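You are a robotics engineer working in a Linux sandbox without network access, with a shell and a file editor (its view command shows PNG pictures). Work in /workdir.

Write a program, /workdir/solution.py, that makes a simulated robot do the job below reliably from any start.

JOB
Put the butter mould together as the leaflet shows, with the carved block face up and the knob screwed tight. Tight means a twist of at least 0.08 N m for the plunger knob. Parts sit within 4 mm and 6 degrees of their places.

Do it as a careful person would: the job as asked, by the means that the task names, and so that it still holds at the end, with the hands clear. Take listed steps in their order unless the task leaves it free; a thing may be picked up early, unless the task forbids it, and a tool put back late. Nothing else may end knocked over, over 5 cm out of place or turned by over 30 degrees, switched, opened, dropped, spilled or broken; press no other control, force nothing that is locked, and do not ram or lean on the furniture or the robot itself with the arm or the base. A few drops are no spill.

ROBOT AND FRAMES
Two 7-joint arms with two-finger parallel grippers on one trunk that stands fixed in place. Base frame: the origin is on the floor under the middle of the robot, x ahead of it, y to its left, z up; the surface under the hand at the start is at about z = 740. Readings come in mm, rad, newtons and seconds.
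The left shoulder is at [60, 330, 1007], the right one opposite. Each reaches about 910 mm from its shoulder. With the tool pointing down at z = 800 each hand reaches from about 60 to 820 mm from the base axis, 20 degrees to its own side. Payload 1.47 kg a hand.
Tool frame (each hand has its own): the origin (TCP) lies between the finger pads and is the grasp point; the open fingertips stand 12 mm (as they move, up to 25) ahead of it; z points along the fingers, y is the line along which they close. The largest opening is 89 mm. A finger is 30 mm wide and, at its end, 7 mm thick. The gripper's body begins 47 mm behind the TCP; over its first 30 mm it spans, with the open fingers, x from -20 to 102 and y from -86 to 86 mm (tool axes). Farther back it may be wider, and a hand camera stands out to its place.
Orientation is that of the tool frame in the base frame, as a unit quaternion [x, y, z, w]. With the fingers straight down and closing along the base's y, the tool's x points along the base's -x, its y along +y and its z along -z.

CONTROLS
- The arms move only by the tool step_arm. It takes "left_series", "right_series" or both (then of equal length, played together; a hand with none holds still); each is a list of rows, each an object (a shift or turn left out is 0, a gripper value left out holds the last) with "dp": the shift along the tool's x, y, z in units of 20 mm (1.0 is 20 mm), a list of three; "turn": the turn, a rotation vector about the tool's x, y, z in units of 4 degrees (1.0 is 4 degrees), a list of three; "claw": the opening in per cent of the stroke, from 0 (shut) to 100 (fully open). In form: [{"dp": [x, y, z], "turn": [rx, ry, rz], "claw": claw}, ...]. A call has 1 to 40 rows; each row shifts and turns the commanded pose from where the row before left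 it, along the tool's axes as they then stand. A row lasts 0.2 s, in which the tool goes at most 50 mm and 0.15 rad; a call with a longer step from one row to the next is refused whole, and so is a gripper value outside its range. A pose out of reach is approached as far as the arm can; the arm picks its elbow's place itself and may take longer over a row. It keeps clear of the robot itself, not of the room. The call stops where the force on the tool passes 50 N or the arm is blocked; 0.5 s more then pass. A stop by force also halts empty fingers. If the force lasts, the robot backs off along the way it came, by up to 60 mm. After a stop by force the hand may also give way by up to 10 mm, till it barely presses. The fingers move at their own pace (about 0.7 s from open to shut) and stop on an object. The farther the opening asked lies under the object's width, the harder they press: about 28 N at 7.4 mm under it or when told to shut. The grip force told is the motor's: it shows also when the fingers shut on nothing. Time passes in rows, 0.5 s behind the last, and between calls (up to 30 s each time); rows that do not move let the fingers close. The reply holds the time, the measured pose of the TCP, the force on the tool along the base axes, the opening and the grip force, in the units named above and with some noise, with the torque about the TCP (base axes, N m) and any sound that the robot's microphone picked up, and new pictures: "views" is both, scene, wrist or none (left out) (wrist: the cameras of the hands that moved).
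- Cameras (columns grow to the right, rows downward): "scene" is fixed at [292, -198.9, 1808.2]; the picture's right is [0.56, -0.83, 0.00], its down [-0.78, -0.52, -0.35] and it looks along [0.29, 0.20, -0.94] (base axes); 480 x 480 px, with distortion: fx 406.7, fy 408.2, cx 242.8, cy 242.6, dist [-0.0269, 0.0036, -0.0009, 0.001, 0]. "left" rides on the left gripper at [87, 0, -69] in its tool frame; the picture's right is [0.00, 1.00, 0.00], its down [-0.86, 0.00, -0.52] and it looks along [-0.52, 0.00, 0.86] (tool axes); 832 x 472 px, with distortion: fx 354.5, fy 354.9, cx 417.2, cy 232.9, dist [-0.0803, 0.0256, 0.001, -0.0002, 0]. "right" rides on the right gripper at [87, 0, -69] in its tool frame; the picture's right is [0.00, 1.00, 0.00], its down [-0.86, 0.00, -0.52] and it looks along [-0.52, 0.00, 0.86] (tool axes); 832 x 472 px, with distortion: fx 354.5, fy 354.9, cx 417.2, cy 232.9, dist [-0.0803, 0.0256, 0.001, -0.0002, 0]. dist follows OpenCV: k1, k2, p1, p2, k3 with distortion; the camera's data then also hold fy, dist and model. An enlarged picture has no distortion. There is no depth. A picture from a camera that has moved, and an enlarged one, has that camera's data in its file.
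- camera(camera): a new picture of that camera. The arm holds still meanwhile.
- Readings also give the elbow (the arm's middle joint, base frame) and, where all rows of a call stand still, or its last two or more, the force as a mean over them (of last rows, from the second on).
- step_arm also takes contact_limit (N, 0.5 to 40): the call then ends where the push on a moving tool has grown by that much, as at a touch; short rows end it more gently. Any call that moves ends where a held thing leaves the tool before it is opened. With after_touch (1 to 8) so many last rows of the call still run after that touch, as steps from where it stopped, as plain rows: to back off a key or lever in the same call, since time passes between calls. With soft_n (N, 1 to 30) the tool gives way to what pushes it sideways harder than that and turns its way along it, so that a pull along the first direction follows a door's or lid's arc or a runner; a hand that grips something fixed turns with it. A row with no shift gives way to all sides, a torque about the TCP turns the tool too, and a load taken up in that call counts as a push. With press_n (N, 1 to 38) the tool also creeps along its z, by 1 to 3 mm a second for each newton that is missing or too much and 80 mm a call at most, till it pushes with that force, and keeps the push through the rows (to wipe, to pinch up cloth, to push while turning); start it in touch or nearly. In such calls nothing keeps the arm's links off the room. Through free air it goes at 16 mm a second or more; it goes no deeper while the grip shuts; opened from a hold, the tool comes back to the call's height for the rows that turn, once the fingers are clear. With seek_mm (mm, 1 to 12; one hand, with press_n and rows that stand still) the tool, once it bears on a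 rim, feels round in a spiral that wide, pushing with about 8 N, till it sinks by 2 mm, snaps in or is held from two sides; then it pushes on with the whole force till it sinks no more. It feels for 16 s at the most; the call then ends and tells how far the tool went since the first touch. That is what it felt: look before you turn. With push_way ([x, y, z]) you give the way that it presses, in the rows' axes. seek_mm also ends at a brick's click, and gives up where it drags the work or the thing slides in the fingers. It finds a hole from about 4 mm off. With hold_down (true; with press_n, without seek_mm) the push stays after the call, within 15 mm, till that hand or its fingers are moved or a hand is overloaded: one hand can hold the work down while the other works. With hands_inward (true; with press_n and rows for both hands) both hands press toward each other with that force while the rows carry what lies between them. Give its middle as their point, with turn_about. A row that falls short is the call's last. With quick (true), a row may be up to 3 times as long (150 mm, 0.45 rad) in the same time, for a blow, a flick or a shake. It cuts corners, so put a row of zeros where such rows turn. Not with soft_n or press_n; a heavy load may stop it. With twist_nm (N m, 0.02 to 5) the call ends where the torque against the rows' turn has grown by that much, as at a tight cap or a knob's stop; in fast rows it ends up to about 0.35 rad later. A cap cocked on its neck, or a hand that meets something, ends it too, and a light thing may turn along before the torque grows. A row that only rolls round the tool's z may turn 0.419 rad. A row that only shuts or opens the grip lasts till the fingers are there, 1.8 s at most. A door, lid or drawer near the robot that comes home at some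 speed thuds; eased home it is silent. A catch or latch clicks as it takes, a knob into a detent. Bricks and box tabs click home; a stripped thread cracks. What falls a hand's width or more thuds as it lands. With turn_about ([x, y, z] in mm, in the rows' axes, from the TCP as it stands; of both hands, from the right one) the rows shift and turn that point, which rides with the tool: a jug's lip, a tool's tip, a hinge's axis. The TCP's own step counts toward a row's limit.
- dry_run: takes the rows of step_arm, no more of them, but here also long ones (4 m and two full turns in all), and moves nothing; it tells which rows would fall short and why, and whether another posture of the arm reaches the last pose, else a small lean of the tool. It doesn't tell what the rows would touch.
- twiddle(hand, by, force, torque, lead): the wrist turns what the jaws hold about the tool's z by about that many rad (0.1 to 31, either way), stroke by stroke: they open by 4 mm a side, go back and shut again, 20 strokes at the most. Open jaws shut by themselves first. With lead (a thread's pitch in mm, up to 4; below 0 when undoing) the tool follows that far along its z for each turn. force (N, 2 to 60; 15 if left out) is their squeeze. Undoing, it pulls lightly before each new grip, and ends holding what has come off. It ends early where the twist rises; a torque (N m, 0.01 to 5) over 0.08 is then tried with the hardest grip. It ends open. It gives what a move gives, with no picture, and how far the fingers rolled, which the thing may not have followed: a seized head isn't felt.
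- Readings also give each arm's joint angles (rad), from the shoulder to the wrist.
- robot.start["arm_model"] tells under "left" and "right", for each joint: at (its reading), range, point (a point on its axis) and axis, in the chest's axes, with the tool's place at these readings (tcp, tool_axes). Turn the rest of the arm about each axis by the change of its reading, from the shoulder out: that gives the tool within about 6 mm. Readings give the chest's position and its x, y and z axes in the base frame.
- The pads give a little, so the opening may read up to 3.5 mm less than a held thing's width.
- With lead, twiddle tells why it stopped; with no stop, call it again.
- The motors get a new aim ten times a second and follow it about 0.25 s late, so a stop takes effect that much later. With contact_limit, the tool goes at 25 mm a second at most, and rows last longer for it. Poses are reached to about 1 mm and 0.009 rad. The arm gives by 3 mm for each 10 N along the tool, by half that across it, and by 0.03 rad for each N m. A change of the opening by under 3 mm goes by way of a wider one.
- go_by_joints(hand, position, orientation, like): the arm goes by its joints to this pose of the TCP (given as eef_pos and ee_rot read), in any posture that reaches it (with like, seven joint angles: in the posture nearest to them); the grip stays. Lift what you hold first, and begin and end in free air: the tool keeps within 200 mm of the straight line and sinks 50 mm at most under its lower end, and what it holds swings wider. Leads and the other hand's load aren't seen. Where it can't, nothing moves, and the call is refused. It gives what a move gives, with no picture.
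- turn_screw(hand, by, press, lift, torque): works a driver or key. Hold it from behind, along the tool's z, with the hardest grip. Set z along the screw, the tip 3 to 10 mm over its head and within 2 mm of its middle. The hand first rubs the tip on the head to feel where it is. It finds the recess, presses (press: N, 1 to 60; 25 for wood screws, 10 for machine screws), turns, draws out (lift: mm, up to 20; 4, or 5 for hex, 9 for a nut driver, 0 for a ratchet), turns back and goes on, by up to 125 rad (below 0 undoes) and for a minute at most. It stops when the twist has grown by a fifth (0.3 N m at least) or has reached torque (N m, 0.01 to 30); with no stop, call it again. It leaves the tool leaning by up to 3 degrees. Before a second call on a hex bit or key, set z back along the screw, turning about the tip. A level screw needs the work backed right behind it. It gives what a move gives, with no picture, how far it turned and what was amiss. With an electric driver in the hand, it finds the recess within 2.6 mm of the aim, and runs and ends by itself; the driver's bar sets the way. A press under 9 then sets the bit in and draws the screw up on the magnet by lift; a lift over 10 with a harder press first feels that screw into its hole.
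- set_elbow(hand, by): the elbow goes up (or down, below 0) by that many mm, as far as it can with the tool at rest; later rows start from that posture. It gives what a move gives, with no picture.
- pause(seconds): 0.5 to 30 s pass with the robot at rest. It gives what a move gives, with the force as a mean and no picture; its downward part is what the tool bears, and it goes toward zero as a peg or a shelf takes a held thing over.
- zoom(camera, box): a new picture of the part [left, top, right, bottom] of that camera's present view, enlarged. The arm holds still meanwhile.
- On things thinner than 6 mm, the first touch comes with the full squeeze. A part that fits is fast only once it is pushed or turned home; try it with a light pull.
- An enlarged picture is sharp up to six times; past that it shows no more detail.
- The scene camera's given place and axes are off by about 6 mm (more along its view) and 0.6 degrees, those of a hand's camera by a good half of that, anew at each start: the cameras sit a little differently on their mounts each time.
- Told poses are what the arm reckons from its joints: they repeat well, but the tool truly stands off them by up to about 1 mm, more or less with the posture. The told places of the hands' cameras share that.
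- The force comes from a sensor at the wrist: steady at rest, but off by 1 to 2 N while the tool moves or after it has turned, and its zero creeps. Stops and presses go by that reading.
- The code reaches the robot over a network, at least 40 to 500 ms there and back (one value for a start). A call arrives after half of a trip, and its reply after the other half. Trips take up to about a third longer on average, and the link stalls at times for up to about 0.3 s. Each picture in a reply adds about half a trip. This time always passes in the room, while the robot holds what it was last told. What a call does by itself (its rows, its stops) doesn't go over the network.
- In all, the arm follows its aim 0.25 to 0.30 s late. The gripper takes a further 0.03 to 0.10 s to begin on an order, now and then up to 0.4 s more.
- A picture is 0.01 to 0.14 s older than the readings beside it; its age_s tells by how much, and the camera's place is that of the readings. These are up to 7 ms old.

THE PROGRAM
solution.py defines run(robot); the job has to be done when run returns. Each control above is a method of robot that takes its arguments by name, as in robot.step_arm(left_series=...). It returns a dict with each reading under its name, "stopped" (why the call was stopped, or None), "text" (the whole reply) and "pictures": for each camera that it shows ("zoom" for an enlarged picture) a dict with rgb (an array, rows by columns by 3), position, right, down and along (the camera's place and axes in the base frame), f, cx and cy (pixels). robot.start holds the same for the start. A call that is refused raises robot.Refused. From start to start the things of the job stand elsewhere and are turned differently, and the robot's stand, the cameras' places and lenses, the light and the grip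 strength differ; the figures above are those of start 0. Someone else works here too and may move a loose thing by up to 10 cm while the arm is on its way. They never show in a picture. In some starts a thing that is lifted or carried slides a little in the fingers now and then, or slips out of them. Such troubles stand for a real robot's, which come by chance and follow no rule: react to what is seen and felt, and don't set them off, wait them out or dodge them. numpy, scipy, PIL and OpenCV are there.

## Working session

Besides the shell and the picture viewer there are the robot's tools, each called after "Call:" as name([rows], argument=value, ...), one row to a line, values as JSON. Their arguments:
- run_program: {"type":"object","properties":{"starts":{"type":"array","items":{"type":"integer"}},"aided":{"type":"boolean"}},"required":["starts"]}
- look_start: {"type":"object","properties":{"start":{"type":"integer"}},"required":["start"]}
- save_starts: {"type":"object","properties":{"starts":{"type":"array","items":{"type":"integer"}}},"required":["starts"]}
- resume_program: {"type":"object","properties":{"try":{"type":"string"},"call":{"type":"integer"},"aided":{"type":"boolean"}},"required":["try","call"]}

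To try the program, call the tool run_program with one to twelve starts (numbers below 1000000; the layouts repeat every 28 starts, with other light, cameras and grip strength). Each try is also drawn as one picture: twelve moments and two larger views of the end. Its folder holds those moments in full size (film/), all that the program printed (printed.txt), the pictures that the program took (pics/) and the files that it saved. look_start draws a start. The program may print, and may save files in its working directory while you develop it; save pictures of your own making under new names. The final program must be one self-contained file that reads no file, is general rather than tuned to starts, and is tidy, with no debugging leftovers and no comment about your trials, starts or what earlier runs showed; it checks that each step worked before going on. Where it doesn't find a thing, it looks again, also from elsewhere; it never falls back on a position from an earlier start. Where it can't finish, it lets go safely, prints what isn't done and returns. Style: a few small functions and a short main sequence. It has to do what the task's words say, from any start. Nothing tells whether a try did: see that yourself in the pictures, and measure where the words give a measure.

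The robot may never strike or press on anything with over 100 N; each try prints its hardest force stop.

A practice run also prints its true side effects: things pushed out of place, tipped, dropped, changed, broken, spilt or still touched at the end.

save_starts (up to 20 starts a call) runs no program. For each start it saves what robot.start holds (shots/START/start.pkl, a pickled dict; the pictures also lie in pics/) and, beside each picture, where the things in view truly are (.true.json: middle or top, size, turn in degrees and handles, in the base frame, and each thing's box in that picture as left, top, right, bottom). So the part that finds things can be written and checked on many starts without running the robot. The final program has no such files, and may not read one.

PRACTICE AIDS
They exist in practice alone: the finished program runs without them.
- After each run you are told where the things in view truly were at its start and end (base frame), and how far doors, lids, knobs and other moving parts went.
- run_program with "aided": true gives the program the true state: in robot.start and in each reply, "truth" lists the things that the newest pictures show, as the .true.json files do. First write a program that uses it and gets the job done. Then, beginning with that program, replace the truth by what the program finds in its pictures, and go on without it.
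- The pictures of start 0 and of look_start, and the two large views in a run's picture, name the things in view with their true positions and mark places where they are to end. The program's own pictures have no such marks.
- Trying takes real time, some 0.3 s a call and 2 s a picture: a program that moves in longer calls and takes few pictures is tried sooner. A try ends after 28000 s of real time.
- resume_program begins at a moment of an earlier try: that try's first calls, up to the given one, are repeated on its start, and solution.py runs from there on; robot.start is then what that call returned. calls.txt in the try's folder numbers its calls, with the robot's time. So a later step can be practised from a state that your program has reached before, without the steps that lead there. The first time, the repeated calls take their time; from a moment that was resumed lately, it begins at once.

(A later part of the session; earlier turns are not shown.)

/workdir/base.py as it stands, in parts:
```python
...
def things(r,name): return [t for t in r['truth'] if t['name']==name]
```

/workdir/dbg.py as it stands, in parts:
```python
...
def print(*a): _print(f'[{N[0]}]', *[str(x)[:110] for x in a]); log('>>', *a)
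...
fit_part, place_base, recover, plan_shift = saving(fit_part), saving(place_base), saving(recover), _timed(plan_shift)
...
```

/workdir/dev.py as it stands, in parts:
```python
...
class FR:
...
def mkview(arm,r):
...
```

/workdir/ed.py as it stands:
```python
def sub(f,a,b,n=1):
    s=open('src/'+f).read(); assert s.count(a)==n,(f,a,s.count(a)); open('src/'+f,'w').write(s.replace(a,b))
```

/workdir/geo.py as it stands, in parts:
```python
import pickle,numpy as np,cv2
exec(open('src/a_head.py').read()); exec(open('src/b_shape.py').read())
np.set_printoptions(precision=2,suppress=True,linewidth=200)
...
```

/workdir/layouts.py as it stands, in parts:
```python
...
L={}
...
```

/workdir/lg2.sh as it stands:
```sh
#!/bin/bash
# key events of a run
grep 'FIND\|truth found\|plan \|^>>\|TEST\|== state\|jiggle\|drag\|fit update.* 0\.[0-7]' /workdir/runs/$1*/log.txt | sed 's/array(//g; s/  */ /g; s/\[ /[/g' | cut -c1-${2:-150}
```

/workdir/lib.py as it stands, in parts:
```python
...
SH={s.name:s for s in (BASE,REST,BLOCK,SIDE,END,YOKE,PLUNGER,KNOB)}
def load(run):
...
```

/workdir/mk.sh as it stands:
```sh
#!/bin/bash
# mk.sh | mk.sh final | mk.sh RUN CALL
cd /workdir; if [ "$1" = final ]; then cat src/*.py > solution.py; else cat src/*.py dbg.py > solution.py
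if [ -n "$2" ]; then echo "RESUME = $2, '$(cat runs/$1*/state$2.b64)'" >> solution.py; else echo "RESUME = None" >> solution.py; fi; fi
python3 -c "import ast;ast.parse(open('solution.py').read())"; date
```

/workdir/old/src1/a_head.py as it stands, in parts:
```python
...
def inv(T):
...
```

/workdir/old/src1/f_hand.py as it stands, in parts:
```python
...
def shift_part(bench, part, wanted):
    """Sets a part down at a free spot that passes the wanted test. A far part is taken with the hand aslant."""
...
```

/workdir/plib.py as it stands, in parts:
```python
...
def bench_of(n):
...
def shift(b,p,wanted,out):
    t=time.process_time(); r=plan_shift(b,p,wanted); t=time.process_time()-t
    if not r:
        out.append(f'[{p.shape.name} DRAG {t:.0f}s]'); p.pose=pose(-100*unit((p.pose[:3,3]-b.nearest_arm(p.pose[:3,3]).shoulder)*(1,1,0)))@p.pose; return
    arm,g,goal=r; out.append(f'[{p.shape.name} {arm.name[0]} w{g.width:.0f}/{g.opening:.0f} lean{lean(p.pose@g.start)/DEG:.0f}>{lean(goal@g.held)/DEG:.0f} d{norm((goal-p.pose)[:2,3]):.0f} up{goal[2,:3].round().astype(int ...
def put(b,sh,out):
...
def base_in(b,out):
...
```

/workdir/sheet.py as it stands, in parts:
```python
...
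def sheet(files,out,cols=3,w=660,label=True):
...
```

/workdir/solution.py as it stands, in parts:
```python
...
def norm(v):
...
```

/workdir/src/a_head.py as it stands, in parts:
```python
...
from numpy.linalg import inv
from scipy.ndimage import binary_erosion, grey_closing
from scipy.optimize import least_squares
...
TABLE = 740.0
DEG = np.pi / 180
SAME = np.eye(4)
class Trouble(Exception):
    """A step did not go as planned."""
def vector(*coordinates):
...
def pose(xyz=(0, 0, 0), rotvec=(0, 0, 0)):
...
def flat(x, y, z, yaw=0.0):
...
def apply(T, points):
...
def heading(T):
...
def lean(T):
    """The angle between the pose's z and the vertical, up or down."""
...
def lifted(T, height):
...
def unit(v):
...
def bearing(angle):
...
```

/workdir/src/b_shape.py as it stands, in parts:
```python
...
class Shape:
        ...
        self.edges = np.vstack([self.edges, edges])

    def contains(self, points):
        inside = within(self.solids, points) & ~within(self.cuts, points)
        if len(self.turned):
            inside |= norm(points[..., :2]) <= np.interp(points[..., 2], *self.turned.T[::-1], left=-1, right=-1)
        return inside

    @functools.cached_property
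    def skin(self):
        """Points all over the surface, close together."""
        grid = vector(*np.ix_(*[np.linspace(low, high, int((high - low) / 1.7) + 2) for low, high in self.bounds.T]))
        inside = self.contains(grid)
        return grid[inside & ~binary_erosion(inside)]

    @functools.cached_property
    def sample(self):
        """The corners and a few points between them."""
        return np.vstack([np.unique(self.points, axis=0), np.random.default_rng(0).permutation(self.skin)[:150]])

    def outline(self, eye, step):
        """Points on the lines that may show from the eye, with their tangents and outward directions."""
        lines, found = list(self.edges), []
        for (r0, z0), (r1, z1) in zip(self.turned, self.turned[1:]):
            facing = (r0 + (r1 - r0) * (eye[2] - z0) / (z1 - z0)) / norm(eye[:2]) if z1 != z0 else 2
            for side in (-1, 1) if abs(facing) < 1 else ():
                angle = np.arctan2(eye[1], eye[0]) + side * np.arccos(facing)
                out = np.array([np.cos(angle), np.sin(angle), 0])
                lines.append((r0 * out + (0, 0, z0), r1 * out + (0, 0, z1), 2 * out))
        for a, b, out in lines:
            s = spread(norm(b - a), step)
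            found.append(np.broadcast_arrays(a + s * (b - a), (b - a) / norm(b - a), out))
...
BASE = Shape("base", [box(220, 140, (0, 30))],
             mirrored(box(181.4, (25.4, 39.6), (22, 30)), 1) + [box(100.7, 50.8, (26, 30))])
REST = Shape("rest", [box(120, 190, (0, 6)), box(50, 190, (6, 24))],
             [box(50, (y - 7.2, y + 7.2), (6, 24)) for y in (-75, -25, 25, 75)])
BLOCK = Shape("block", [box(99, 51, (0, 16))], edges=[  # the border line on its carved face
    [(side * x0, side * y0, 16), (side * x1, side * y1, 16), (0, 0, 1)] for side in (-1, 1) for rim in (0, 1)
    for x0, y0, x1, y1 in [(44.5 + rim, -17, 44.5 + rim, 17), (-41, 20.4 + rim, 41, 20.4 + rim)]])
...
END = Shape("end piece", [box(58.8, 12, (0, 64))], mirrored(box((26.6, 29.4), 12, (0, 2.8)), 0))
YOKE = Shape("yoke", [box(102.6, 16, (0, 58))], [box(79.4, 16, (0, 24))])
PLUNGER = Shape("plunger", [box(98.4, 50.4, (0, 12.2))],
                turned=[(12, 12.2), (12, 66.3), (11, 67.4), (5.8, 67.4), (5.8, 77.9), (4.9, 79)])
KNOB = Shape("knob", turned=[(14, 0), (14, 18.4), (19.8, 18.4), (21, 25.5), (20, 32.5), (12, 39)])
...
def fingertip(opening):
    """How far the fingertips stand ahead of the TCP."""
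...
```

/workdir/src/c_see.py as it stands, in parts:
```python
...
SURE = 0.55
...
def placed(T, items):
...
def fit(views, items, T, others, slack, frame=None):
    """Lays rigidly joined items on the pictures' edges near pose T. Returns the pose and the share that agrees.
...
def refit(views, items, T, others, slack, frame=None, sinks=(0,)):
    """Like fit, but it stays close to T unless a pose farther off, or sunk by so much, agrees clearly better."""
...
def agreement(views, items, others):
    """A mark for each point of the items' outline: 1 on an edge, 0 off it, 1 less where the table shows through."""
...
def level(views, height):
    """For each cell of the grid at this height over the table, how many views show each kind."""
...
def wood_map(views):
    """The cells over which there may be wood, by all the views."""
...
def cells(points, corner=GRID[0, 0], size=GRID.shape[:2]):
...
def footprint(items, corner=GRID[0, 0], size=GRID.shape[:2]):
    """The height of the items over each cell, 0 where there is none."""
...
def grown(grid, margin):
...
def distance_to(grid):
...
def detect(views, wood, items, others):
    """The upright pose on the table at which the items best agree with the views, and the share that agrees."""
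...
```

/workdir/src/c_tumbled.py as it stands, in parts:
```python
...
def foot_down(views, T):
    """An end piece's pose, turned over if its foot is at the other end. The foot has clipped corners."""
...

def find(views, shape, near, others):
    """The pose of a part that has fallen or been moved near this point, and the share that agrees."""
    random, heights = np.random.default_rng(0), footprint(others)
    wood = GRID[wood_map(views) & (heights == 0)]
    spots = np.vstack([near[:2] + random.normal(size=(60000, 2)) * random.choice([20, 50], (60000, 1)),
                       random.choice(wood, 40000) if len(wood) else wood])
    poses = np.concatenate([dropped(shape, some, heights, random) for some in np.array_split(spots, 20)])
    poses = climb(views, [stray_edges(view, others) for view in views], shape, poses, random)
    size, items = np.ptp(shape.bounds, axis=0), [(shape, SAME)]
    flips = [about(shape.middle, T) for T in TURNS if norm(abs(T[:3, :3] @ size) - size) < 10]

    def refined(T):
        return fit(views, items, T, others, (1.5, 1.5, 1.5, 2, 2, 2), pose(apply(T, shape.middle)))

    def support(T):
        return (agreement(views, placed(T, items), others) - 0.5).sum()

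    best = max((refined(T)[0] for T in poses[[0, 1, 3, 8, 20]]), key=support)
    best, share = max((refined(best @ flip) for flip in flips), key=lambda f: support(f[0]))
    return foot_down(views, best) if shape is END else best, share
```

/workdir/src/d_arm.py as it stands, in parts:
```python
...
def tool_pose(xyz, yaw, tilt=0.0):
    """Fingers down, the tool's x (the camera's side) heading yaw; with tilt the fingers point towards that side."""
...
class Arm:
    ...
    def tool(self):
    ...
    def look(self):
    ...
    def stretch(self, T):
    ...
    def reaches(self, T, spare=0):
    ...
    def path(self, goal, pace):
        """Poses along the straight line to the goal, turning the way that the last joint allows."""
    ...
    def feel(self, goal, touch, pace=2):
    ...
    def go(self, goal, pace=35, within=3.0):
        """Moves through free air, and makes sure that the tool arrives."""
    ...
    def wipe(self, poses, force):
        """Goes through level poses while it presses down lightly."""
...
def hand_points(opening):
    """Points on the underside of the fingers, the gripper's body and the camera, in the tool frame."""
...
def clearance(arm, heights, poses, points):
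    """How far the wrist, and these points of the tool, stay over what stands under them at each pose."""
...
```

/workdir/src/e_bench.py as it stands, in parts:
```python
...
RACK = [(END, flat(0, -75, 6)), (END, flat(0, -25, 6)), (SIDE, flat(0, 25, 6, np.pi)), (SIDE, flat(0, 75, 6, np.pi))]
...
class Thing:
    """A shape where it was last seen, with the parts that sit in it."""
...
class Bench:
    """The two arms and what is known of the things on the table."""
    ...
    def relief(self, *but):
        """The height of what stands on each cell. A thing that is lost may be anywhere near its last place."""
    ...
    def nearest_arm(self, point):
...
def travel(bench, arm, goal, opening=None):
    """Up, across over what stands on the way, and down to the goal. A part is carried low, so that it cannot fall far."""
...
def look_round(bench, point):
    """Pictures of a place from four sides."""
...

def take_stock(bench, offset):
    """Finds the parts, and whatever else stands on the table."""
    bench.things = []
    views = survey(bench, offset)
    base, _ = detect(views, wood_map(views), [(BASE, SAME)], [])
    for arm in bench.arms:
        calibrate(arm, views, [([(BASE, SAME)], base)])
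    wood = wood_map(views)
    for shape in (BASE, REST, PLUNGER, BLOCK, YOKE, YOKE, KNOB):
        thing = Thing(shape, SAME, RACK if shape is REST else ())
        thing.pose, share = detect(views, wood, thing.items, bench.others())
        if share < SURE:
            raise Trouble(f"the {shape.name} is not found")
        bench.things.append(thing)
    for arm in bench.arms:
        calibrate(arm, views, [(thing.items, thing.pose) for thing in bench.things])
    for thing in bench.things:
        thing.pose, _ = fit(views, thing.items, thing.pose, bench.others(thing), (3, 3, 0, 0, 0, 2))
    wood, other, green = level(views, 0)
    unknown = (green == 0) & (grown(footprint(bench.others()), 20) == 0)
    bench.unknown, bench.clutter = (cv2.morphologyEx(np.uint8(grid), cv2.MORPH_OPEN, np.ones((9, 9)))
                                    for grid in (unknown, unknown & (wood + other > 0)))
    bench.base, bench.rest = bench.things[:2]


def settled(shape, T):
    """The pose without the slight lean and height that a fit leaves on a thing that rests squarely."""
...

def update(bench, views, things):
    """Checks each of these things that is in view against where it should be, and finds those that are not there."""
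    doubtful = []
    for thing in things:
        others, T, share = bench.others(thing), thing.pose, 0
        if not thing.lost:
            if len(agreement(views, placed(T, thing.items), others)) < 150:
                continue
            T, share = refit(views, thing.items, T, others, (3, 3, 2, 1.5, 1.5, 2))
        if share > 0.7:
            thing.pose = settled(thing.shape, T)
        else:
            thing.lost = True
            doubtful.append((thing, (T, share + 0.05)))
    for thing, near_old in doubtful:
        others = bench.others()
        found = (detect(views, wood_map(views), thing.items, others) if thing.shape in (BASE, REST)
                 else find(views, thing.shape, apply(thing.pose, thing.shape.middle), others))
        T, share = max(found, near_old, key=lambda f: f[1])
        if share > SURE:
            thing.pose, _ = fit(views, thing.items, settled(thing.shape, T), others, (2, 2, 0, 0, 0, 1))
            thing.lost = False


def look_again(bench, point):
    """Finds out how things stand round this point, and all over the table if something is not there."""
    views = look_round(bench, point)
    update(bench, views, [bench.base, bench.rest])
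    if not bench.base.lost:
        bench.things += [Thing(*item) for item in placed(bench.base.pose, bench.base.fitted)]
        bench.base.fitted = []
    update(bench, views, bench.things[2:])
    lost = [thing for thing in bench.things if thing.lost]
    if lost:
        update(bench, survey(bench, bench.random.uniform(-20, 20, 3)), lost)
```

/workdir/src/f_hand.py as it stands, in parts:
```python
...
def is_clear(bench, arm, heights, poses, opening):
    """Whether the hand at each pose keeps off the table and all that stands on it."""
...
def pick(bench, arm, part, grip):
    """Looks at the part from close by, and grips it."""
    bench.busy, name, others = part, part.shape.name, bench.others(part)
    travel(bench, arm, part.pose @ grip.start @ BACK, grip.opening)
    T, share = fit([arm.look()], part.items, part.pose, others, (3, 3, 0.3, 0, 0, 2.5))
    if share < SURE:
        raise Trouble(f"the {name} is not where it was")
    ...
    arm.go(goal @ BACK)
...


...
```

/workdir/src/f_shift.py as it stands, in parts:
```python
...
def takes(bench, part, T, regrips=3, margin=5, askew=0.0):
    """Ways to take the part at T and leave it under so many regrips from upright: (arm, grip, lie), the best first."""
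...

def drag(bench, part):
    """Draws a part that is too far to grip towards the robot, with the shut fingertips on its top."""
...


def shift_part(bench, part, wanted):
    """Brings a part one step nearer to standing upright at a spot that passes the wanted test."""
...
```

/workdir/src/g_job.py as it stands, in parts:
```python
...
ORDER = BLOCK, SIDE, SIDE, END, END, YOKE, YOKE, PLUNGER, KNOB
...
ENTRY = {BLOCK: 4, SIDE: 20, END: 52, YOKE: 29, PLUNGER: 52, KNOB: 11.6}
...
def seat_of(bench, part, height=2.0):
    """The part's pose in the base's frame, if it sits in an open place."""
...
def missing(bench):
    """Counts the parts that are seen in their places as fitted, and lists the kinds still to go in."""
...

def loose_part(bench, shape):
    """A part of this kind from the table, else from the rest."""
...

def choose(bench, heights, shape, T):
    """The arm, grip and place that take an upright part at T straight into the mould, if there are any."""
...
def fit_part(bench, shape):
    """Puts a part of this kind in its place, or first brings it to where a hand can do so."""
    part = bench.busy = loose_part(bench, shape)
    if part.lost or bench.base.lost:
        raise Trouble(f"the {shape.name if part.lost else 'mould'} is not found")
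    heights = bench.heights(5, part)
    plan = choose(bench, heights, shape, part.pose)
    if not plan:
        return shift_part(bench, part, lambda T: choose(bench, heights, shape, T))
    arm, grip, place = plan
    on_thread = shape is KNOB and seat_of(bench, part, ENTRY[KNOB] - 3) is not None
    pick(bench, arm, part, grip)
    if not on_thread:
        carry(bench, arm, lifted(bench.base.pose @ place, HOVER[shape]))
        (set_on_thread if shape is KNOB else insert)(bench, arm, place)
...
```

```bash
cd /workdir && cp -r src old/src_026 && cat > /tmp/e1.py <<'EOF'
exec(open('ed.py').read())
sub('b_shape.py','''    @functools.cached_property
    def skin(self):
        """Points all over the surface, close together."""
        grid = vector(*np.ix_(*[np.linspace(low, high, int((high - low) / 1.7) + 2) for low, high in self.bounds.T]))
        inside = self.contains(grid)
        return grid[inside & ~binary_erosion(inside)]
''','''    @functools.cached_property
    def layers(self):
        """Points close together all through the shape, and how many steps each lies from the open air."""
        grid = vector(*np.ix_(*[np.linspace(low, high, int((high - low) / 1.7) + 2) for low, high in self.bounds.T]))
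        return grid, distance_transform_cdt(np.pad(self.contains(grid), 1), "taxicab")[1:-1, 1:-1, 1:-1]

    @functools.cached_property
    def skin(self):
        grid, depth = self.layers
        return grid[depth == 1]

    @functools.cached_property
    def core(self):
        grid, depth = self.layers
        return grid[depth > 2][::7]
''')
sub('a_head.py','binary_erosion, grey_closing','distance_transform_cdt, grey_closing')
sub('c_tumbled.py','''def find(views, shape, near, others):''','''def buried(shape, T, others):
    """The share of the shape that would lie inside the table or other things."""
    points = apply(T, shape.core)
    return np.any([points[:, 2] < TABLE] + [other.contains(apply(inv(U), points)) for other, U in others], 0).mean()


def find(views, shape, near, others):''')
sub('c_tumbled.py','''        return (agreement(views, placed(T, items), others) - 0.5).sum()
''','''        return (agreement(views, placed(T, items), others) - 0.5 - 3 * buried(shape, T, others)).sum()
''')
sub('c_tumbled.py','''    return foot_down(views, best) if shape is END else best, share
''','''    return foot_down(views, best) if shape is END else best, share - 3 * buried(shape, best, others)
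''')
s=open('src/e_bench.py').read()
a=s.index('def update('); b=s.index('def look_again(')
s=s[:a]+'''def recheck(bench, views, thing):
    """The thing's best pose near its last one, and the share that agrees. What does not show counts as unmoved."""
    others = bench.others(thing)
    if len(agreement(views, placed(thing.pose, thing.items), others)) < 150:
        return thing.pose, 1
    return refit(views, thing.items, thing.pose, others, (3, 3, 2, 1.5, 1.5, 2))


def update(bench, views, things):
    """Checks each of these things against where it should be, and finds those that are not there."""
    shares = {}
    for thing in things:
        T, shares[thing] = (thing.pose, -1) if thing.lost else recheck(bench, views, thing)
        thing.lost = shares[thing] < 0.7
        thing.pose = thing.pose if thing.lost else settled(thing.shape, T)
    for thing in sorted((thing for thing in things if thing.lost), key=shares.get):
        others = bench.others()
        T, share = recheck(bench, views, thing) if shares[thing] > 0.3 else (thing.pose, 0)  # it may have been hidden
        if share < 0.7:
            found = (detect(views, wood_map(views), thing.items, others) if thing.shape in (BASE, REST)
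                     else find(views, thing.shape, apply(thing.pose, thing.shape.middle), others))
            T, share = max(found, (T, share + 0.1), key=lambda f: f[1])
        if share > SURE:
            thing.pose, _ = fit(views, thing.items, settled(thing.shape, T), others, (2, 2, 0, 0, 0, 1))
            thing.lost = False


'''+s[b:]
open('src/e_bench.py','w').write(s)
sub('f_hand.py','T, share = fit([arm.look()], part.items, part.pose, others, (3, 3, 0.3, 0, 0, 2.5))','T, share = refit([arm.look()], part.items, part.pose, others, (3, 3, 0.3, 0, 0, 2.5))')
sub('g_job.py','''def loose_part(bench, shape):''','''def on_thread(bench, part):
    return part.shape is KNOB and seat_of(bench, part, ENTRY[KNOB] - 3) is not None


def strays(bench):
    """The loose parts that lie on the mould, the topmost first."""
    def over_base(part):
        return BASE.contains(apply(inv(bench.base.pose) @ part.pose, part.shape.sample) * (1.02, 1.03, 0)).any()

    found = [part for part in bench.things[2:] if over_base(part) and not (part.lost or on_thread(bench, part))]
    return sorted(found, key=lambda part: -apply(part.pose, part.shape.middle)[2])


def loose_part(bench, shape):''')
sub('g_job.py','''    part = bench.busy = loose_part(bench, shape)
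    if part.lost or bench.base.lost:
        raise Trouble(f"the {shape.name if part.lost else 'mould'} is not found")
    heights = bench.heights(5, part)
    plan = choose(bench, heights, shape, part.pose)
    if not plan:
        return shift_part(bench, part, lambda T: choose(bench, heights, shape, T))
    arm, grip, place = plan
    on_thread = shape is KNOB and seat_of(bench, part, ENTRY[KNOB] - 3) is not None
    pick(bench, arm, part, grip)
    if not on_thread:
''','''    in_way = strays(bench)
    part = bench.busy = in_way[0] if in_way else loose_part(bench, shape)
    if part.lost or bench.base.lost:
        raise Trouble(f"the {shape.name if part.lost else 'mould'} is not found")
    heights = bench.heights(5, part)
    plan = part.shape is shape and len(in_way) < 2 and choose(bench, heights, shape, part.pose)
    if not plan:
        shift_part(bench, part, lambda T: choose(bench, heights, part.shape, T))
        return in_way and look_again(bench, bench.base.pose[:3, 3])
    arm, grip, place = plan
    started = on_thread(bench, part)
    pick(bench, arm, part, grip)
    if not started:
''')
EOF
python3 /tmp/e1.py && cat > t14.py <<'EOF'
exec(open('lib.py').read())
import io,base64,zlib
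def state(run,n):
    class U(pickle.Unpickler):
        def persistent_load(s,p): return {'S':lambda:SH[p[1:]],'C':lambda:globals()[p[1:]],'N':lambda:None,'R':lambda:FR()}[p[0]]()
        def find_class(s,m,n): return globals()[n] if m in('solution','__main__') or n=='Grip' else super().find_class(m,n)
    return U(io.BytesIO(zlib.decompress(base64.b64decode(open(glob.glob(f'runs/{run}*')[0]+f'/state{n}.b64').read())))).load()
if __name__=='__main__':
  R,FITS,view=load(sys.argv[1])
  for n in sys.argv[2:]:
    b=state(sys.argv[1],n); nos=[k for k in sorted(R) if k>int(n)][:4]
    for a in b.arms:
        if a.part: a.part.pose,a.part.lost,a.part=a.tool@a.hold,True,None
    V=[view(k) for k in nos]; look_round=lambda *a:V; survey=look_round
    t=time.time(); look_again(b,None); print(n,nos,round(time.time()-t),[s.name for s in missing(b)])
    for p in b.things: print('  ',p.shape.name,p.lost,apply(p.pose,p.shape.middle),round(lean(p.pose)/DEG,1))
    print('  strays',[p.shape.name for p in strays(b)])
    for p in strays(b)[:1]:
        H=b.heights(5,p); r=plan_shift(b,p,lambda T:choose(b,H,p.shape,T)); print('  plan',r and (r[0].name,r[1].width,r[1].opening,lean(p.pose@r[1].start)/DEG,r[2][:3,3],r[2][2,:3]))
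EOF
python3 t14.py 026 88 168 302
```

```text
88 [91, 93, 95, 97] 9 ['side', 'side', 'end piece', 'end piece', 'yoke', 'yoke', 'plunger', 'knob']
   base False [399.63  99.7  755.  ] 0.0
   rest False [528.74 339.84 752.  ] 0.0
   plunger False [604.97 -67.12 779.5 ] 0.0
   yoke False [ 611.87 -369.35  769.  ] 0.0
   yoke False [ 700.98 -208.37  769.  ] 0.0
   knob False [ 784.47 -190.47  759.5 ] 0.0
   side False [421.87  90.07 811.22] 0.0
  strays ['side']
  plan ('right', 13, np.float64(29.0), np.float64(1.9182769501715533), array([420., -60., 740.]), array([0., 0., 1.]))
168 [171, 173, 175, 177] 18 ['side', 'side', 'end piece', 'end piece', 'yoke', 'yoke', 'plunger', 'knob']
   base False [400.14  99.88 755.  ] 0.0
   rest False [529.21 340.08 752.  ] 0.0
   plunger False [604.68 -67.63 779.5 ] 0.0
   yoke False [ 611.87 -369.35  769.  ] 0.0
   yoke False [ 701.2  -208.44  769.  ] 0.0
   knob False [ 787.97 -192.53  759.5 ] 0.0
   end piece False [349.91  97.45 827.32] 50.7
   side False [400.08  60.77 790.53] 8.4
   side False [401.64 140.76 790.45] 5.4
  strays ['end piece', 'side', 'side']
  plan ('right', 12, np.float64(28.0), np.float64(28.92524566399102), array([390., -90., 740.]), array([0., 0., 1.]))
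302 [305, 307, 309, 311] 8 ['side', 'end piece', 'yoke', 'yoke', 'plunger', 'knob']
   base False [400.17  98.69 755.  ] 0.0
   rest False [528.67 340.37 752.  ] 0.0
   plunger False [605.06 -67.62 779.5 ] 0.0
   yoke False [ 611.87 -369.35  769.  ] 0.0
   yoke False [ 700.58 -208.28  769.  ] 0.0
   knob False [ 784.67 -189.74  759.5 ] 0.0
   end piece False [451.65  94.49 831.83] 54.7
   side False [401.63  57.44 791.58] 4.5
  strays ['end piece', 'side']
  plan ('left', 12, np.float64(28.0), np.float64(38.826838910439136), array([600., 120., 740.]), array([0., 0., 1.]))
```

```bash
cd /workdir && cat > /tmp/e2.py <<'EOF'
exec(open('ed.py').read())
sub('e_bench.py','''    views = look_round(bench, point)
    update(bench, views, [bench.base, bench.rest])
''','''    def close(things):
        return [thing for thing in things if thing.lost or norm((thing.pose[:3, 3] - point)[:2]) < 330]

    views = look_round(bench, point)
    update(bench, views, close([bench.base, bench.rest]))
''')
sub('e_bench.py','update(bench, views, bench.things[2:])','update(bench, views, close(bench.things[2:]))')
EOF
python3 /tmp/e2.py && sed -i 's/look_again(b,None)/look_again(b,b.busy.pose[:3,3])/' t14.py && python3 t14.py 026 168 && ./mk.sh && echo "DROPS.update({'end piece':[(-2,0,0)], 'yoke':[(-2,0,0),(0,0,0),(-3,0,0)], 'plunger':[(-2,0,0)], 'knob':[(-2,0,0)]})" >> solution.py
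```

```text
168 [171, 173, 175, 177] 16 ['side', 'side', 'end piece', 'end piece', 'yoke', 'yoke', 'plunger', 'knob']
   base False [400.14  99.88 755.  ] 0.0
   rest False [529.21 340.08 752.  ] 0.0
   plunger False [604.68 -67.63 779.5 ] 0.0
   yoke False [ 611.87 -369.35  769.  ] 0.0
   yoke False [ 701.35 -208.03  769.  ] 0.0
   knob False [ 784.47 -190.47  759.5 ] 0.0
   end piece False [349.91  97.45 827.32] 50.7
   side False [400.08  60.77 790.53] 8.4
   side False [401.64 140.76 790.45] 5.4
  strays ['end piece', 'side', 'side']
  plan ('right', 12, np.float64(28.0), np.float64(28.92524566399102), array([390., -90., 740.]), array([0., 0., 1.]))
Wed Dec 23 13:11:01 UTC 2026
```

Call:
run_program(starts=[10], aided=true)

```text
start 10: the program ran to its end; ended at 1112 s after 498 calls; force stops 0; side effects: none; picture: runs/027_start10/film.png
truly, at the start (base frame, mm): mould base middle [516.0, 125.0, 755.0], turned -179.0 degrees; carved block middle [388.0, -124.0, 748.0], turned 163.0 degrees; long side middle [555.0, 338.0, 776.0], turned 85.0 degrees; end piece middle [455.0, 347.0, 778.0], turned -95.0 degrees; mould yoke middle [700.0, -208.0, 769.0], turned 134.0 degrees; long side middle [605.0, 334.0, 776.0], turned 85.0 degrees; end piece middle [505.0, 343.0, 778.0], turned -95.0 degrees; mould yoke middle [612.0, -369.0, 769.0], turned 69.0 degrees; butter plunger middle [605.0, -67.0, 779.0], turned 88.0 degrees; plunger knob middle [784.0, -190.0, 759.0], turned 177.0 degrees; drying rest middle [530.0, 341.0, 752.0], turned -95.0 degrees
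truly, at the end (base frame, mm): mould base middle [441.0, 81.0, 755.0], turned 167.0 degrees; carved block middle [441.0, 81.0, 774.0], turned 167.0 degrees; long side middle [434.0, 49.0, 792.0], turned -13.0 degrees; end piece middle [387.0, 93.0, 802.0], turned 77.0 degrees; mould yoke middle [554.0, 11.0, 748.0], turned -121.0 degrees; long side middle [449.0, 112.0, 792.0], turned 167.0 degrees; end piece middle [496.0, 68.0, 802.0], turned 77.0 degrees; mould yoke middle [367.0, 97.0, 822.0], turned -103.0 degrees; butter plunger middle [605.0, -68.0, 779.0], turned 88.0 degrees; plunger knob middle [784.0, -190.0, 759.0], turned 177.0 degrees; drying rest middle [530.0, 341.0, 752.0], turned -95.0 degrees
[92] the end piece slipped out
[212] the right arm fell short of its aim
[268] the yoke slipped out
[335] the yoke slipped out
[345] no hand can take the yoke
[353] no hand can take the yoke
[361] no hand can take the yoke
[369] no hand can take the yoke
[377] no hand can take the yoke
[385] no hand can take the yoke
[393] no hand can take the yoke
[401] no hand can take the yoke
[409] no hand can take the yoke
[417] no hand can take the yoke
[425] no hand can take the yoke
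[433] no hand can take the yoke
[441] no hand can take the yoke
[449] no hand can take the yoke
[457] no hand can take the yoke
[465] no hand can take the yoke
[473] no hand can take the yoke
[481] no hand can take the yoke
[489] no hand can take the yoke
[497] no hand can take the yoke
[497] Not done: still to be fitted: yoke, plunger, knob
real 1405 cpu 178
```

```bash
cd /workdir && ./lg2.sh 027 190 | sed -n 1,75p; sed -n '/^21[0-3] /p' runs/027*/log.txt | cut -c1-220
```

```text
== state 19 place_base () cpu 24
== state 30 fit_part block cpu 24
== state 45 fit_part side cpu 26
== state 63 fit_part side cpu 28
78 166s/206 l insert/jiggle/wipe 30 [471.6 107.3 819.4] F [-0.5 -0.7 3.1] M [-0.06 0.03 0.02] w 12.9 20.5 
== state 82 fit_part end piece cpu 30
 TEST DROP
>> the end piece slipped out
== state 92 recover () cpu 30
 fit update 95 base 0.68 [0.01 -0.14 0. ] [0. -0. -0.02]
 FIND [95, 97, 99, 101] end piece 0.94 [351.8 103.29 785.21] near [391.45 110.44 877.62] cpu 4
 truth found end piece off [0.2 -0.29 0.79] tilt 91 mine 89.9 yaw 77.0 mine -102.6
 fit update 95 end piece 0.94 [-0. -0. -0.] [-0. 0.01 0. ]
== state 101 fit_part side cpu 43
 plan side [432.26 42.96 790.89] up [-0. 0.13 0.99] -> ('left', 13, 'lean', 10, 6, [420., -90., 770.]), 'up', [0., 0., 1.])) cpu 1
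 FIND [117, 119, 121, 123] end piece 0.93 [350.78 96.38 774.32] near [351.8 103.29 785.21] cpu 5
 truth found end piece off [1.22 0.62 1.68] tilt 90 mine 88.0 yaw 77.0 mine 76.9
 fit update 117 end piece 0.93 [0.08 0. 0.03] [0. -0.19 0. ]
== state 123 fit_part side cpu 54
 plan side [448.83 117.58 790.94] up [0. 0.2 0.98] -> ('left', 13, 'lean', 12, 5, [600., 180., 770.]), 'up', [0., 0., 1.])) cpu 0
== state 144 fit_part side cpu 58
 plan end piece [351.37 96.48 775.16] up [-0. -1. 0.] -> ('right', 58.8, 'lean', 30, 60, [330., 270., 772.]), 'up', [0., 0., 1.])) cpu 1
== state 168 fit_part side cpu 63
181 384s/469 l insert/jiggle/wipe 30 [458.5 43. 820.2] F [-1.6 0. 3.4] M [0.04 0. -0.01] w 12.9 24.0 
== state 185 fit_part side cpu 65
202 419s/511 l insert/jiggle/wipe 30 [472.9 106.2 819.5] F [-0.9 -0.9 3.2] M [-0.04 0.03 0.01] w 12.9 20.7 
== state 206 fit_part end piece cpu 67
>> the right arm fell short of its aim
== state 212 recover () cpu 67
== state 222 fit_part end piece cpu 70
== state 239 fit_part end piece cpu 71
== state 258 fit_part yoke cpu 72
 TEST DROP
>> the yoke slipped out
== state 268 recover () cpu 72
 FIND [272, 274, 276, 278] yoke 0.96 [286.73 -118.46 746.13] near [381.07 72.61 885.16] cpu 4
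 truth found yoke off [0.27 0.46 1.87] tilt 90 mine 89.8 yaw -88.0 mine 91.8
 fit update 272 yoke 0.88 [0.97 0. 1.27] [-0. 0.13 0. ]
== state 278 fit_part yoke cpu 79
 plan yoke [287.97 -117.39 748. ] up [-0. 1. 0.] -> ('left', 34, 'lean', 41, 49, [360. , -60. , 791.3]), 'up', [1., 0., 0.])) cpu 1
== state 291 fit_part yoke cpu 81
 plan yoke [360. -60. 791.3] up [1. 0. 0.] -> ('right', 16, 'lean', 47, 43, [360., -90., 769.]), 'up', [0., 0., 1.])) cpu 0
== state 306 fit_part yoke cpu 82
== state 325 fit_part yoke cpu 83
 TEST DROP
>> the yoke slipped out
== state 335 recover () cpu 83
 FIND [339, 341, 343, 345] yoke 0.86 [553.82 10.35 748.24] near [538.53 29. 850.75] cpu 5
 truth found yoke off [0.18 0.65 -0.24] tilt 90 mine 89.7 yaw -121.0 mine 58.6
 fit update 339 yoke 0.86 [0.04 0. -0.05] [0. 0.03 0. ]
== state 345 fit_part yoke cpu 92
 plan yoke [553.81 10.42 748. ] up [0. 1. 0.] -> None cpu 0
>> no hand can take the yoke
== state 345 recover () cpu 92
== state 353 fit_part yoke cpu 97
 plan yoke [554.12 10.7 748. ] up [-0. 1. 0.] -> None cpu 0
>> no hand can take the yoke
== state 353 recover () cpu 98
== state 361 fit_part yoke cpu 102
 plan yoke [554.04 10.45 748. ] up [-0. 1. 0.] -> None cpu 0
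>> no hand can take the yoke
== state 361 recover () cpu 103
== state 369 fit_part yoke cpu 106
 plan yoke [554.07 10.66 748. ] up [-0. 1. -0.] -> None cpu 0
>> no hand can take the yoke
== state 369 recover () cpu 107
== state 377 fit_part yoke cpu 112
 plan yoke [553.8 10.77 748. ] up [-0. 1. 0.] -> None cpu 0
>> no hand can take the yoke
== state 377 recover () cpu 112
== state 385 fit_part yoke cpu 116
 plan yoke [554.18 10.92 748. ] up [0. 1. -0.] -> None cpu 0
>> no hand can take the yoke
== state 385 recover () cpu 117
== state 393 fit_part yoke cpu 121
210 433s/524 r pick/travel/go 4 [353.    9.3 913.1] F [0.1 0.2 0.4] M [-0.04  0.02  0.02] w 27.9 0.0  
211 434s/525 r pick/travel/go 4 [353.1  10.8 911.9] F [0.  0.3 0.4] M [-0.05  0.01  0.02] w 27.9 0.0  
212 434s/525 r pick/travel/go 4 [351.4  11.9 911. ] F [0.  0.3 0.2] M [-0.04  0.    0.02] w 27.9 0.1  
213 436s/526 r recover/unwind 3 [351.9  10.  927. ] F [-0.1  0.2  0.3] M [-0.03  0.    0.  ] w 27.9 0.0  
```

View /workdir/runs/027_start10/film.png

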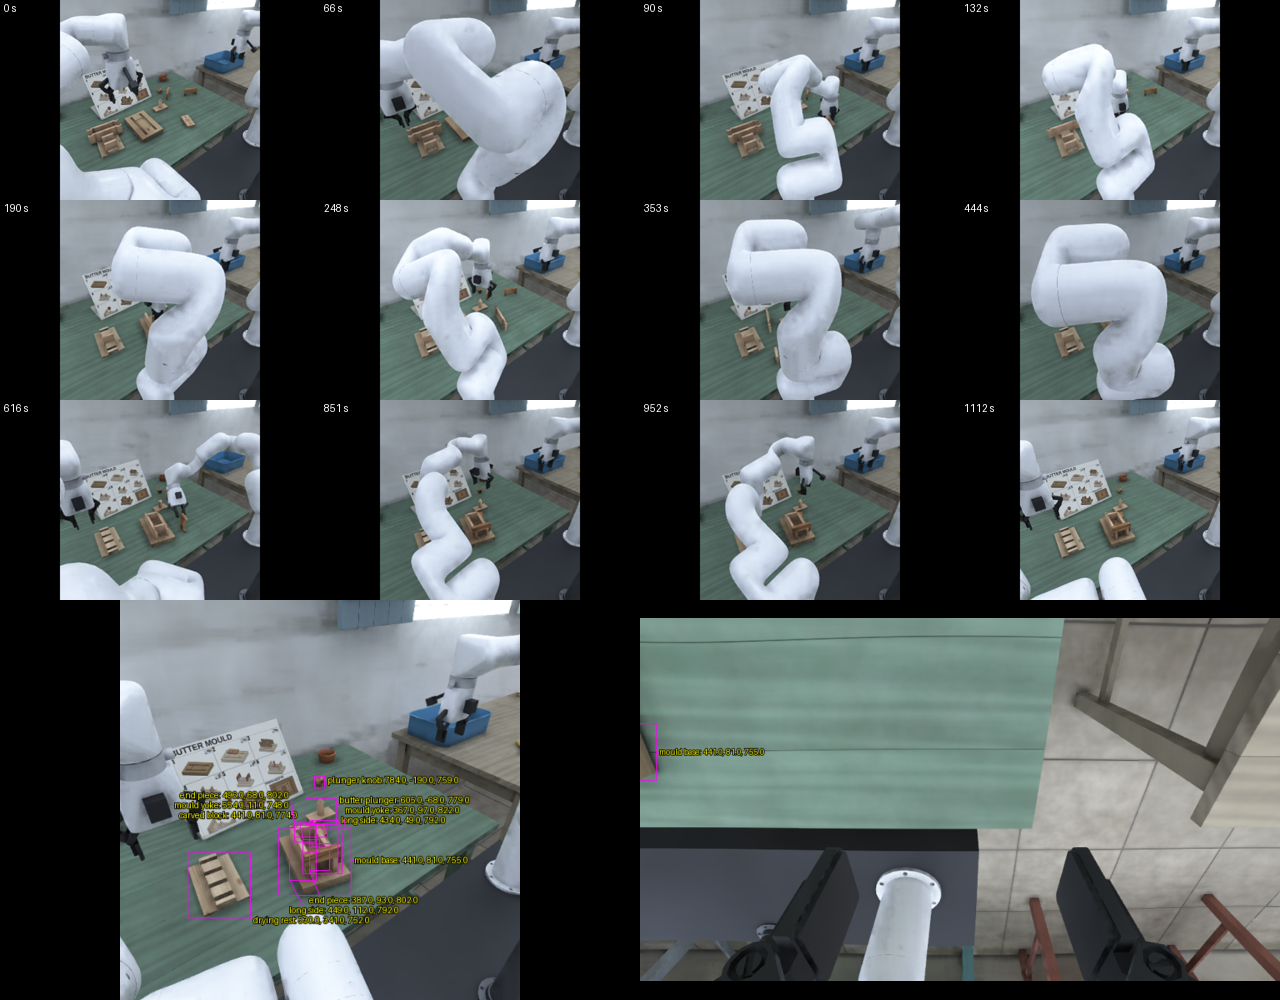

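```bash
cd /workdir && cat > /tmp/e3.py <<'EOF'
s=open('src/f_shift.py').read()
a=s.index('def drag('); b=s.index('def shift_part(')
s=s[:a]+'''def plan_drag(bench, part):
    """An arm, its pose with the shut fingertips on the part's top, and a way that leads nearer or into the open."""
    points, middle = apply(part.pose, part.shape.skin), apply(part.pose, part.shape.core).mean(0)
    top = np.r_[middle[:2], points[norm((points - middle)[:, :2]) < 12, 2].max()]
    taken, heights = bench.relief(part) + bench.unknown, bench.heights(4, part)
    ways = np.vstack([length * bearing(np.arange(18) * 20 * DEG) for length in (70, 100, 130)])
    gaps = (distance_to(taken) - distance_to(taken == 0))[cells(np.linspace(0, ways, 12)[:, :, None] + points[::40])]
    squeeze = (gaps[0].clip(max=10) - gaps).max((0, 2))
    reach = np.min([norm((top + ways - arm.shoulder)[:, :2]) for arm in bench.arms], 0)
    cost = 5 * squeeze.clip(3) - gaps[-1].min(1).clip(max=60) + reach.clip(600) + bench.random.uniform(0, 8, len(ways))
    for way, tilt, turn, arm in itertools.product(ways[np.argsort(cost)[:15]], (10, 45), (0, -45, 45, -90, 90), bench.arms):
        yaw = np.arctan2(*(top - arm.shoulder)[1::-1]) + turn * DEG
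        T = tool_pose(top - 7 * bearing(yaw), yaw, tilt * DEG) @ pose((16, 0, -fingertip(0)))
        poses = pose(np.linspace(0, way, 12)) @ T
        if arm.reaches(poses, -9 if tilt > 30 else 20).all() and is_clear(bench, arm, heights, poses, 0).all():
            return arm, T, way
    raise Trouble(f"no hand can take the {part.shape.name}")


def drag(bench, part):
    """Slides a part that is too far off or too hemmed in to be gripped."""
    arm, T, way = plan_drag(bench, part)
    travel(bench, arm, lifted(T, 12), 0)
    if arm.feel(lifted(T, -8), 3):
        arm.wipe(arm.path(pose(way) @ arm.aim, 5), 5)
        part.pose = pose(way) @ part.pose
    arm.go(lifted(arm.aim, 40), 15)
    look_again(bench, part.pose[:3, 3])


'''+s[b:]
open('src/f_shift.py','w').write(s)
s=open('plib.py').read()
s=s.replace('''        out.append(f'[{p.shape.name} DRAG {t:.0f}s]'); p.pose=pose(-100*unit((p.pose[:3,3]-b.nearest_arm(p.pose[:3,3]).shoulder)*(1,1,0)))@p.pose; return''','''        try: arm,T,way=plan_drag(b,p)
        except Trouble: out.append(f'[{p.shape.name} STUCK]'); return
        out.append(f'[{p.shape.name} DRAG {arm.name[0]} {lean(T)/DEG:.0f} {way[:2].round()} {t:.0f}s]'); p.pose=pose(way)@p.pose; return''')
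open('plib.py','w').write(s)
EOF
python3 /tmp/e3.py; cat t11.py t12.py; cat > t15.py <<'EOF'
exec(open('plib.py').read()); __name__='x'; exec(open('t14.py').read())
b=state('027',345); out=[]; put(b,YOKE,out); print(out)
EOF
python3 t15.py; nproc; (python3 t11.py 18 0 & python3 t11.py 22 23 & python3 t11.py 26 12 & wait)
```

```text
exec(open('plib.py').read())
if __name__=='__main__':
  for n in map(int,sys.argv[1:]):
    b=bench_of(n); out=[]; base_in(b,out)
    for sh in ORDER: put(b,sh,out)
    print(n,*out,flush=True)
exec(open('plib.py').read())
rng=np.random.default_rng(1)
for sh in (BLOCK,SIDE,END,YOKE,PLUNGER,KNOB):
  for lie in range(1,6):
   for rep in range(2):
    n=rng.integers(28); b=bench_of(n); out=[]; base_in(b,[])
    for s in ORDER[:ORDER.index(sh)]:
        p=loose_part(b,s); b.things.remove(p); b.base.fitted.append((s,open_places(b,s)[0]))
    p=loose_part(b,sh); room=distance_to(footprint(b.others(p))+b.unknown)
    while True:
        T=flat(*(b.base.pose[:2,3]+rng.normal(size=2)*120),0,rng.uniform(0,7))@resting(sh,lie)
        if 6<room[cells(apply(T,sh.sample))].min()<60: break
    p.pose=T; put(b,sh,out); print(sh.name,lie,n,f'gap{room[cells(apply(T,sh.sample))].min():.0f}',T[:2,3].round(),*[o.replace(sh.name+' ','') for o in out],flush=True)
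['[yoke DRAG l 10 [ -65. -113.] 1s]', '[yoke r w34/50 lean52>38 d67 up[-1,0,0] 0s]', '[yoke r w16/32 lean36>54 d163 up[0,0,1] 0s]', 'r']
2
18 base64/-0l [block DRAG r 45 [-122.   44.] 1s] [block r w51/67 lean15>15 d61 up[0,0,1] 0s] r l l l l [yoke l w16/32 lean8>8 d31 up[0,0,1] 1s] l r r [knob r w42/58 lean6>6 d53 up[0,0,1] 2s] r
22 base126/15l [block DRAG l 45 [-130.    0.] 1s] [block l w51/67 lean0>0 d44 up[0,0,1] 0s] l l l l l r [yoke r w16/32 lean15>15 d110 up[0,0,1] 1s] r [plunger r w24/40 lean7>7 d55 up[0,0,1] 2s] r [knob r w42/58 lean22>22 d124 up[0,0,1] 2s] r
0 base67/0l r l [side l w13/29 lean21>21 d245 up[0,0,1] 1s] l l l [yoke r w16/64 lean32>32 d171 up[0,0,1] 1s] r r l l
23 [plunger r w24/40 lean5>5 d236 up[0,0,1] 1s] base274/-15l r l l l l r r l r
26 base50/-0l r l l l l r [yoke STUCK] [yoke STUCK] [yoke STUCK] [yoke STUCK] [yoke STUCK] [yoke STUCK] FAIL r [knob r w42/58 lean3>3 d86 up[0,0,1] 2s] r
12 [block r w51/67 lean1>1 d213 up[0,0,1] 1s] base261/-0l l l l l l r [yoke r w16/32 lean18>18 d107 up[0,0,1] 0s] r r r
```

```bash
cd /workdir && cat > t16.py <<'EOF'
exec(open('plib.py').read())
b=bench_of(26); out=[]; base_in(b,out)
for sh in ORDER[:6]: put(b,sh,out)
part=loose_part(b,YOKE); print(part.pose[:3,3],heading(part.pose)/DEG,[ (t.shape.name,t.pose[:2,3]) for t in b.things])
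points, middle = apply(part.pose, part.shape.skin), apply(part.pose, part.shape.core).mean(0)
top = np.r_[middle[:2], points[norm((points - middle)[:, :2]) < 12, 2].max()]
H=b.heights(4,part)
for arm in b.arms:
  for tilt in (10,45,55):
    yaw = np.arctan2(*(top - arm.shoulder)[1::-1])
    T = tool_pose(top - 7 * bearing(yaw), yaw, tilt * DEG) @ pose((16, 0, -fingertip(0)))
    print(arm.name,tilt,arm.stretch(T),arm.reaches(T,-9),clearance(arm,H,T[None],hand_points(0)),is_clear(b,arm,H,T[None],0))
print([len(takes(b,part,part.pose,3,m,a*DEG)) for m,a in [(5,0),(2.5,0),(4,15),(4,-15),(4,28),(4,-28),(4,40),(4,-40)]])
cv2.imwrite('v/a.png',np.uint8(b.unknown*80+b.clutter*80+(footprint(b.others())>0)*90)[::-1,::-1].repeat(2,0).repeat(2,1))
EOF
python3 t16.py
```

```text
[ 578. -489.  740.] -9.0 [('base', array([460., -60.])), ('rest', array([625., 238.])), ('plunger', array([ 728., -309.])), ('yoke', array([ 578., -489.])), ('knob', array([ 773., -441.]))]
left 10 857.4797272485346 False [58.] [False]
left 45 730.1352150007256 False [58.] [False]
left 55 712.6505046230797 False [58.] [ True]
right 10 431.35101792369244 True [58.] [False]
right 45 306.0397847750845 True [58.] [False]
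right 55 296.0264806408485 True [58.] [False]
[0, 0, 0, 0, 0, 0, 0, 0]
```

View /workdir/v/a.png

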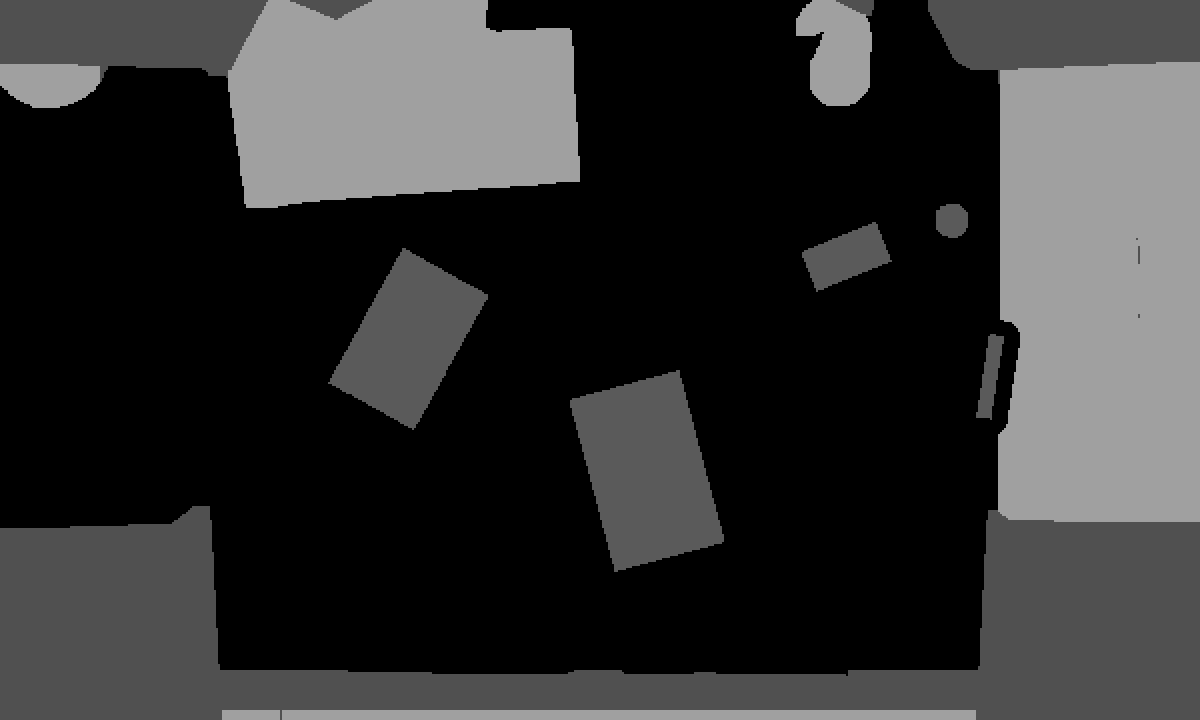

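```bash
cd /workdir && ls shots/26 shots/26/pics 2>/dev/null; python3 -c "
from layouts import L
import numpy as np
for n in range(28):
    print(n,[(t['name'].split()[-1],int(t['centre'][0]),int(t['centre'][1])) for t in L[n] if abs(t['centre'][1])>400 or t['centre'][0]>800])
print({t['name'] for n in range(28) for t in L[n]})
"
```

```text
shots/26:
pics
start.pkl

shots/26/pics:
000_left.json
000_left.png
000_left.true.json
000_right.json
000_right.png
000_right.true.json
000_scene.json
000_scene.png
000_scene.true.json
0 [('yoke', 849, -292)]
1 [('yoke', 658, -441)]
2 [('plunger', 842, -385)]
3 [('knob', 870, -256)]
4 []
5 []
6 []
7 [('yoke', 858, -232)]
8 [('yoke', 583, -430), ('plunger', 834, -271), ('knob', 711, -420)]
9 [('yoke', 682, -432)]
10 []
11 []
12 [('side', 710, 428), ('piece', 631, 491), ('piece', 671, 459)]
13 []
14 [('side', 651, 402), ('side', 700, 408)]
15 [('side', 689, 433), ('piece', 591, 452), ('side', 738, 423), ('piece', 640, 442), ('rest', 664, 437)]
16 [('knob', 816, -129)]
17 [('plunger', 819, -185)]
18 [('block', 896, -163)]
19 [('knob', 803, -297)]
20 [('block', 598, -408)]
21 [('yoke', 683, -478)]
22 [('block', 840, 21), ('yoke', 827, -326), ('plunger', 765, -422), ('knob', 841, -122)]
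23 []
24 [('side', 628, 437), ('piece', 538, 482), ('side', 672, 414), ('piece', 583, 459), ('rest', 605, 448)]
25 [('yoke', 635, -408)]
26 [('yoke', 578, -489), ('knob', 773, -441)]
27 [('yoke', 735, -432)]
{'carved block', 'drying rest', 'mould yoke', 'mould base', 'butter plunger', 'end piece', 'plunger knob', 'long side'}
```

```bash
cd /workdir && cat > /tmp/e4.py <<'EOF'
exec(open('ed.py').read())
sub('e_bench.py','''    wood, other, green = level(views, 0)
    unknown = (green == 0) & (grown(footprint(bench.others()), 20) == 0)
    bench.unknown, bench.clutter = (cv2.morphologyEx(np.uint8(grid), cv2.MORPH_OPEN, np.ones((9, 9)))
                                    for grid in (unknown, unknown & (wood + other > 0)))
    bench.base, bench.rest = bench.things[:2]
''','''    bench.base, bench.rest = bench.things[:2]
    bench.unknown, bench.clutter = map_table(views, bench.others())
''')
sub('e_bench.py','''def take_stock(bench, offset):''','''def map_table(views, known):
    """The cells where neither a known thing nor bare table is seen, and those of them where something else stands."""
    def patches(grid):
        return cv2.morphologyEx(np.uint8(grid), cv2.MORPH_OPEN, np.ones((9, 9)))

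    wood, other, green = level(views, 0)
    unknown = (green == 0) & (grown(footprint(known), 20) == 0)
    outlines, _ = cv2.findContours(patches(green > 0), cv2.RETR_EXTERNAL, cv2.CHAIN_APPROX_SIMPLE)
    table = cv2.fillConvexPoly(np.zeros(green.shape, np.uint8), cv2.convexHull(max(outlines, key=cv2.contourArea)), 1)
    return patches(unknown), patches(unknown & (wood + other > 0) & table)


def take_stock(bench, offset):''')
EOF
python3 /tmp/e4.py; cat > t17.py <<'EOF'
exec(open('lib.py').read())
ims=[]
for run in sys.argv[2:]:
    R,F,view=load(run); n=int(run.split('start')[1])%28
    b=Bench(FR(n)); arms={a.name:a for a in b.arms}; V=[mkview(arms[R[k][1]],R[k][2]) for k in sorted(R)[:8]]
    from layouts import L
    NAMES={'mould base':BASE,'drying rest':REST,'butter plunger':PLUNGER,'carved block':BLOCK,'mould yoke':YOKE,'plunger knob':KNOB}
    K=[i for t in L[n] if t['name'] in NAMES for i in placed(flat(*t['centre'][:2],TABLE,t['yaw']*DEG),Thing(NAMES[t['name']],SAME,RACK if 'rest' in t['name'] else ()).items)]
    u,c=map_table(V,K); im=np.uint8(u*70+c*120+(footprint(K)>0)*120)[::-1,::-1].copy(); cv2.putText(im,run,(5,340),0,0.6,255,1); ims.append(cv2.cvtColor(im,cv2.COLOR_GRAY2BGR))
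sheet(ims,sys.argv[1],3,500)
EOF
python3 t17.py v/a.png 020_start24 023_start13 024_start18 024_start22 025_start28 025_start46 025_start51 027_start10 019_start4
```

```text
(no output)
```

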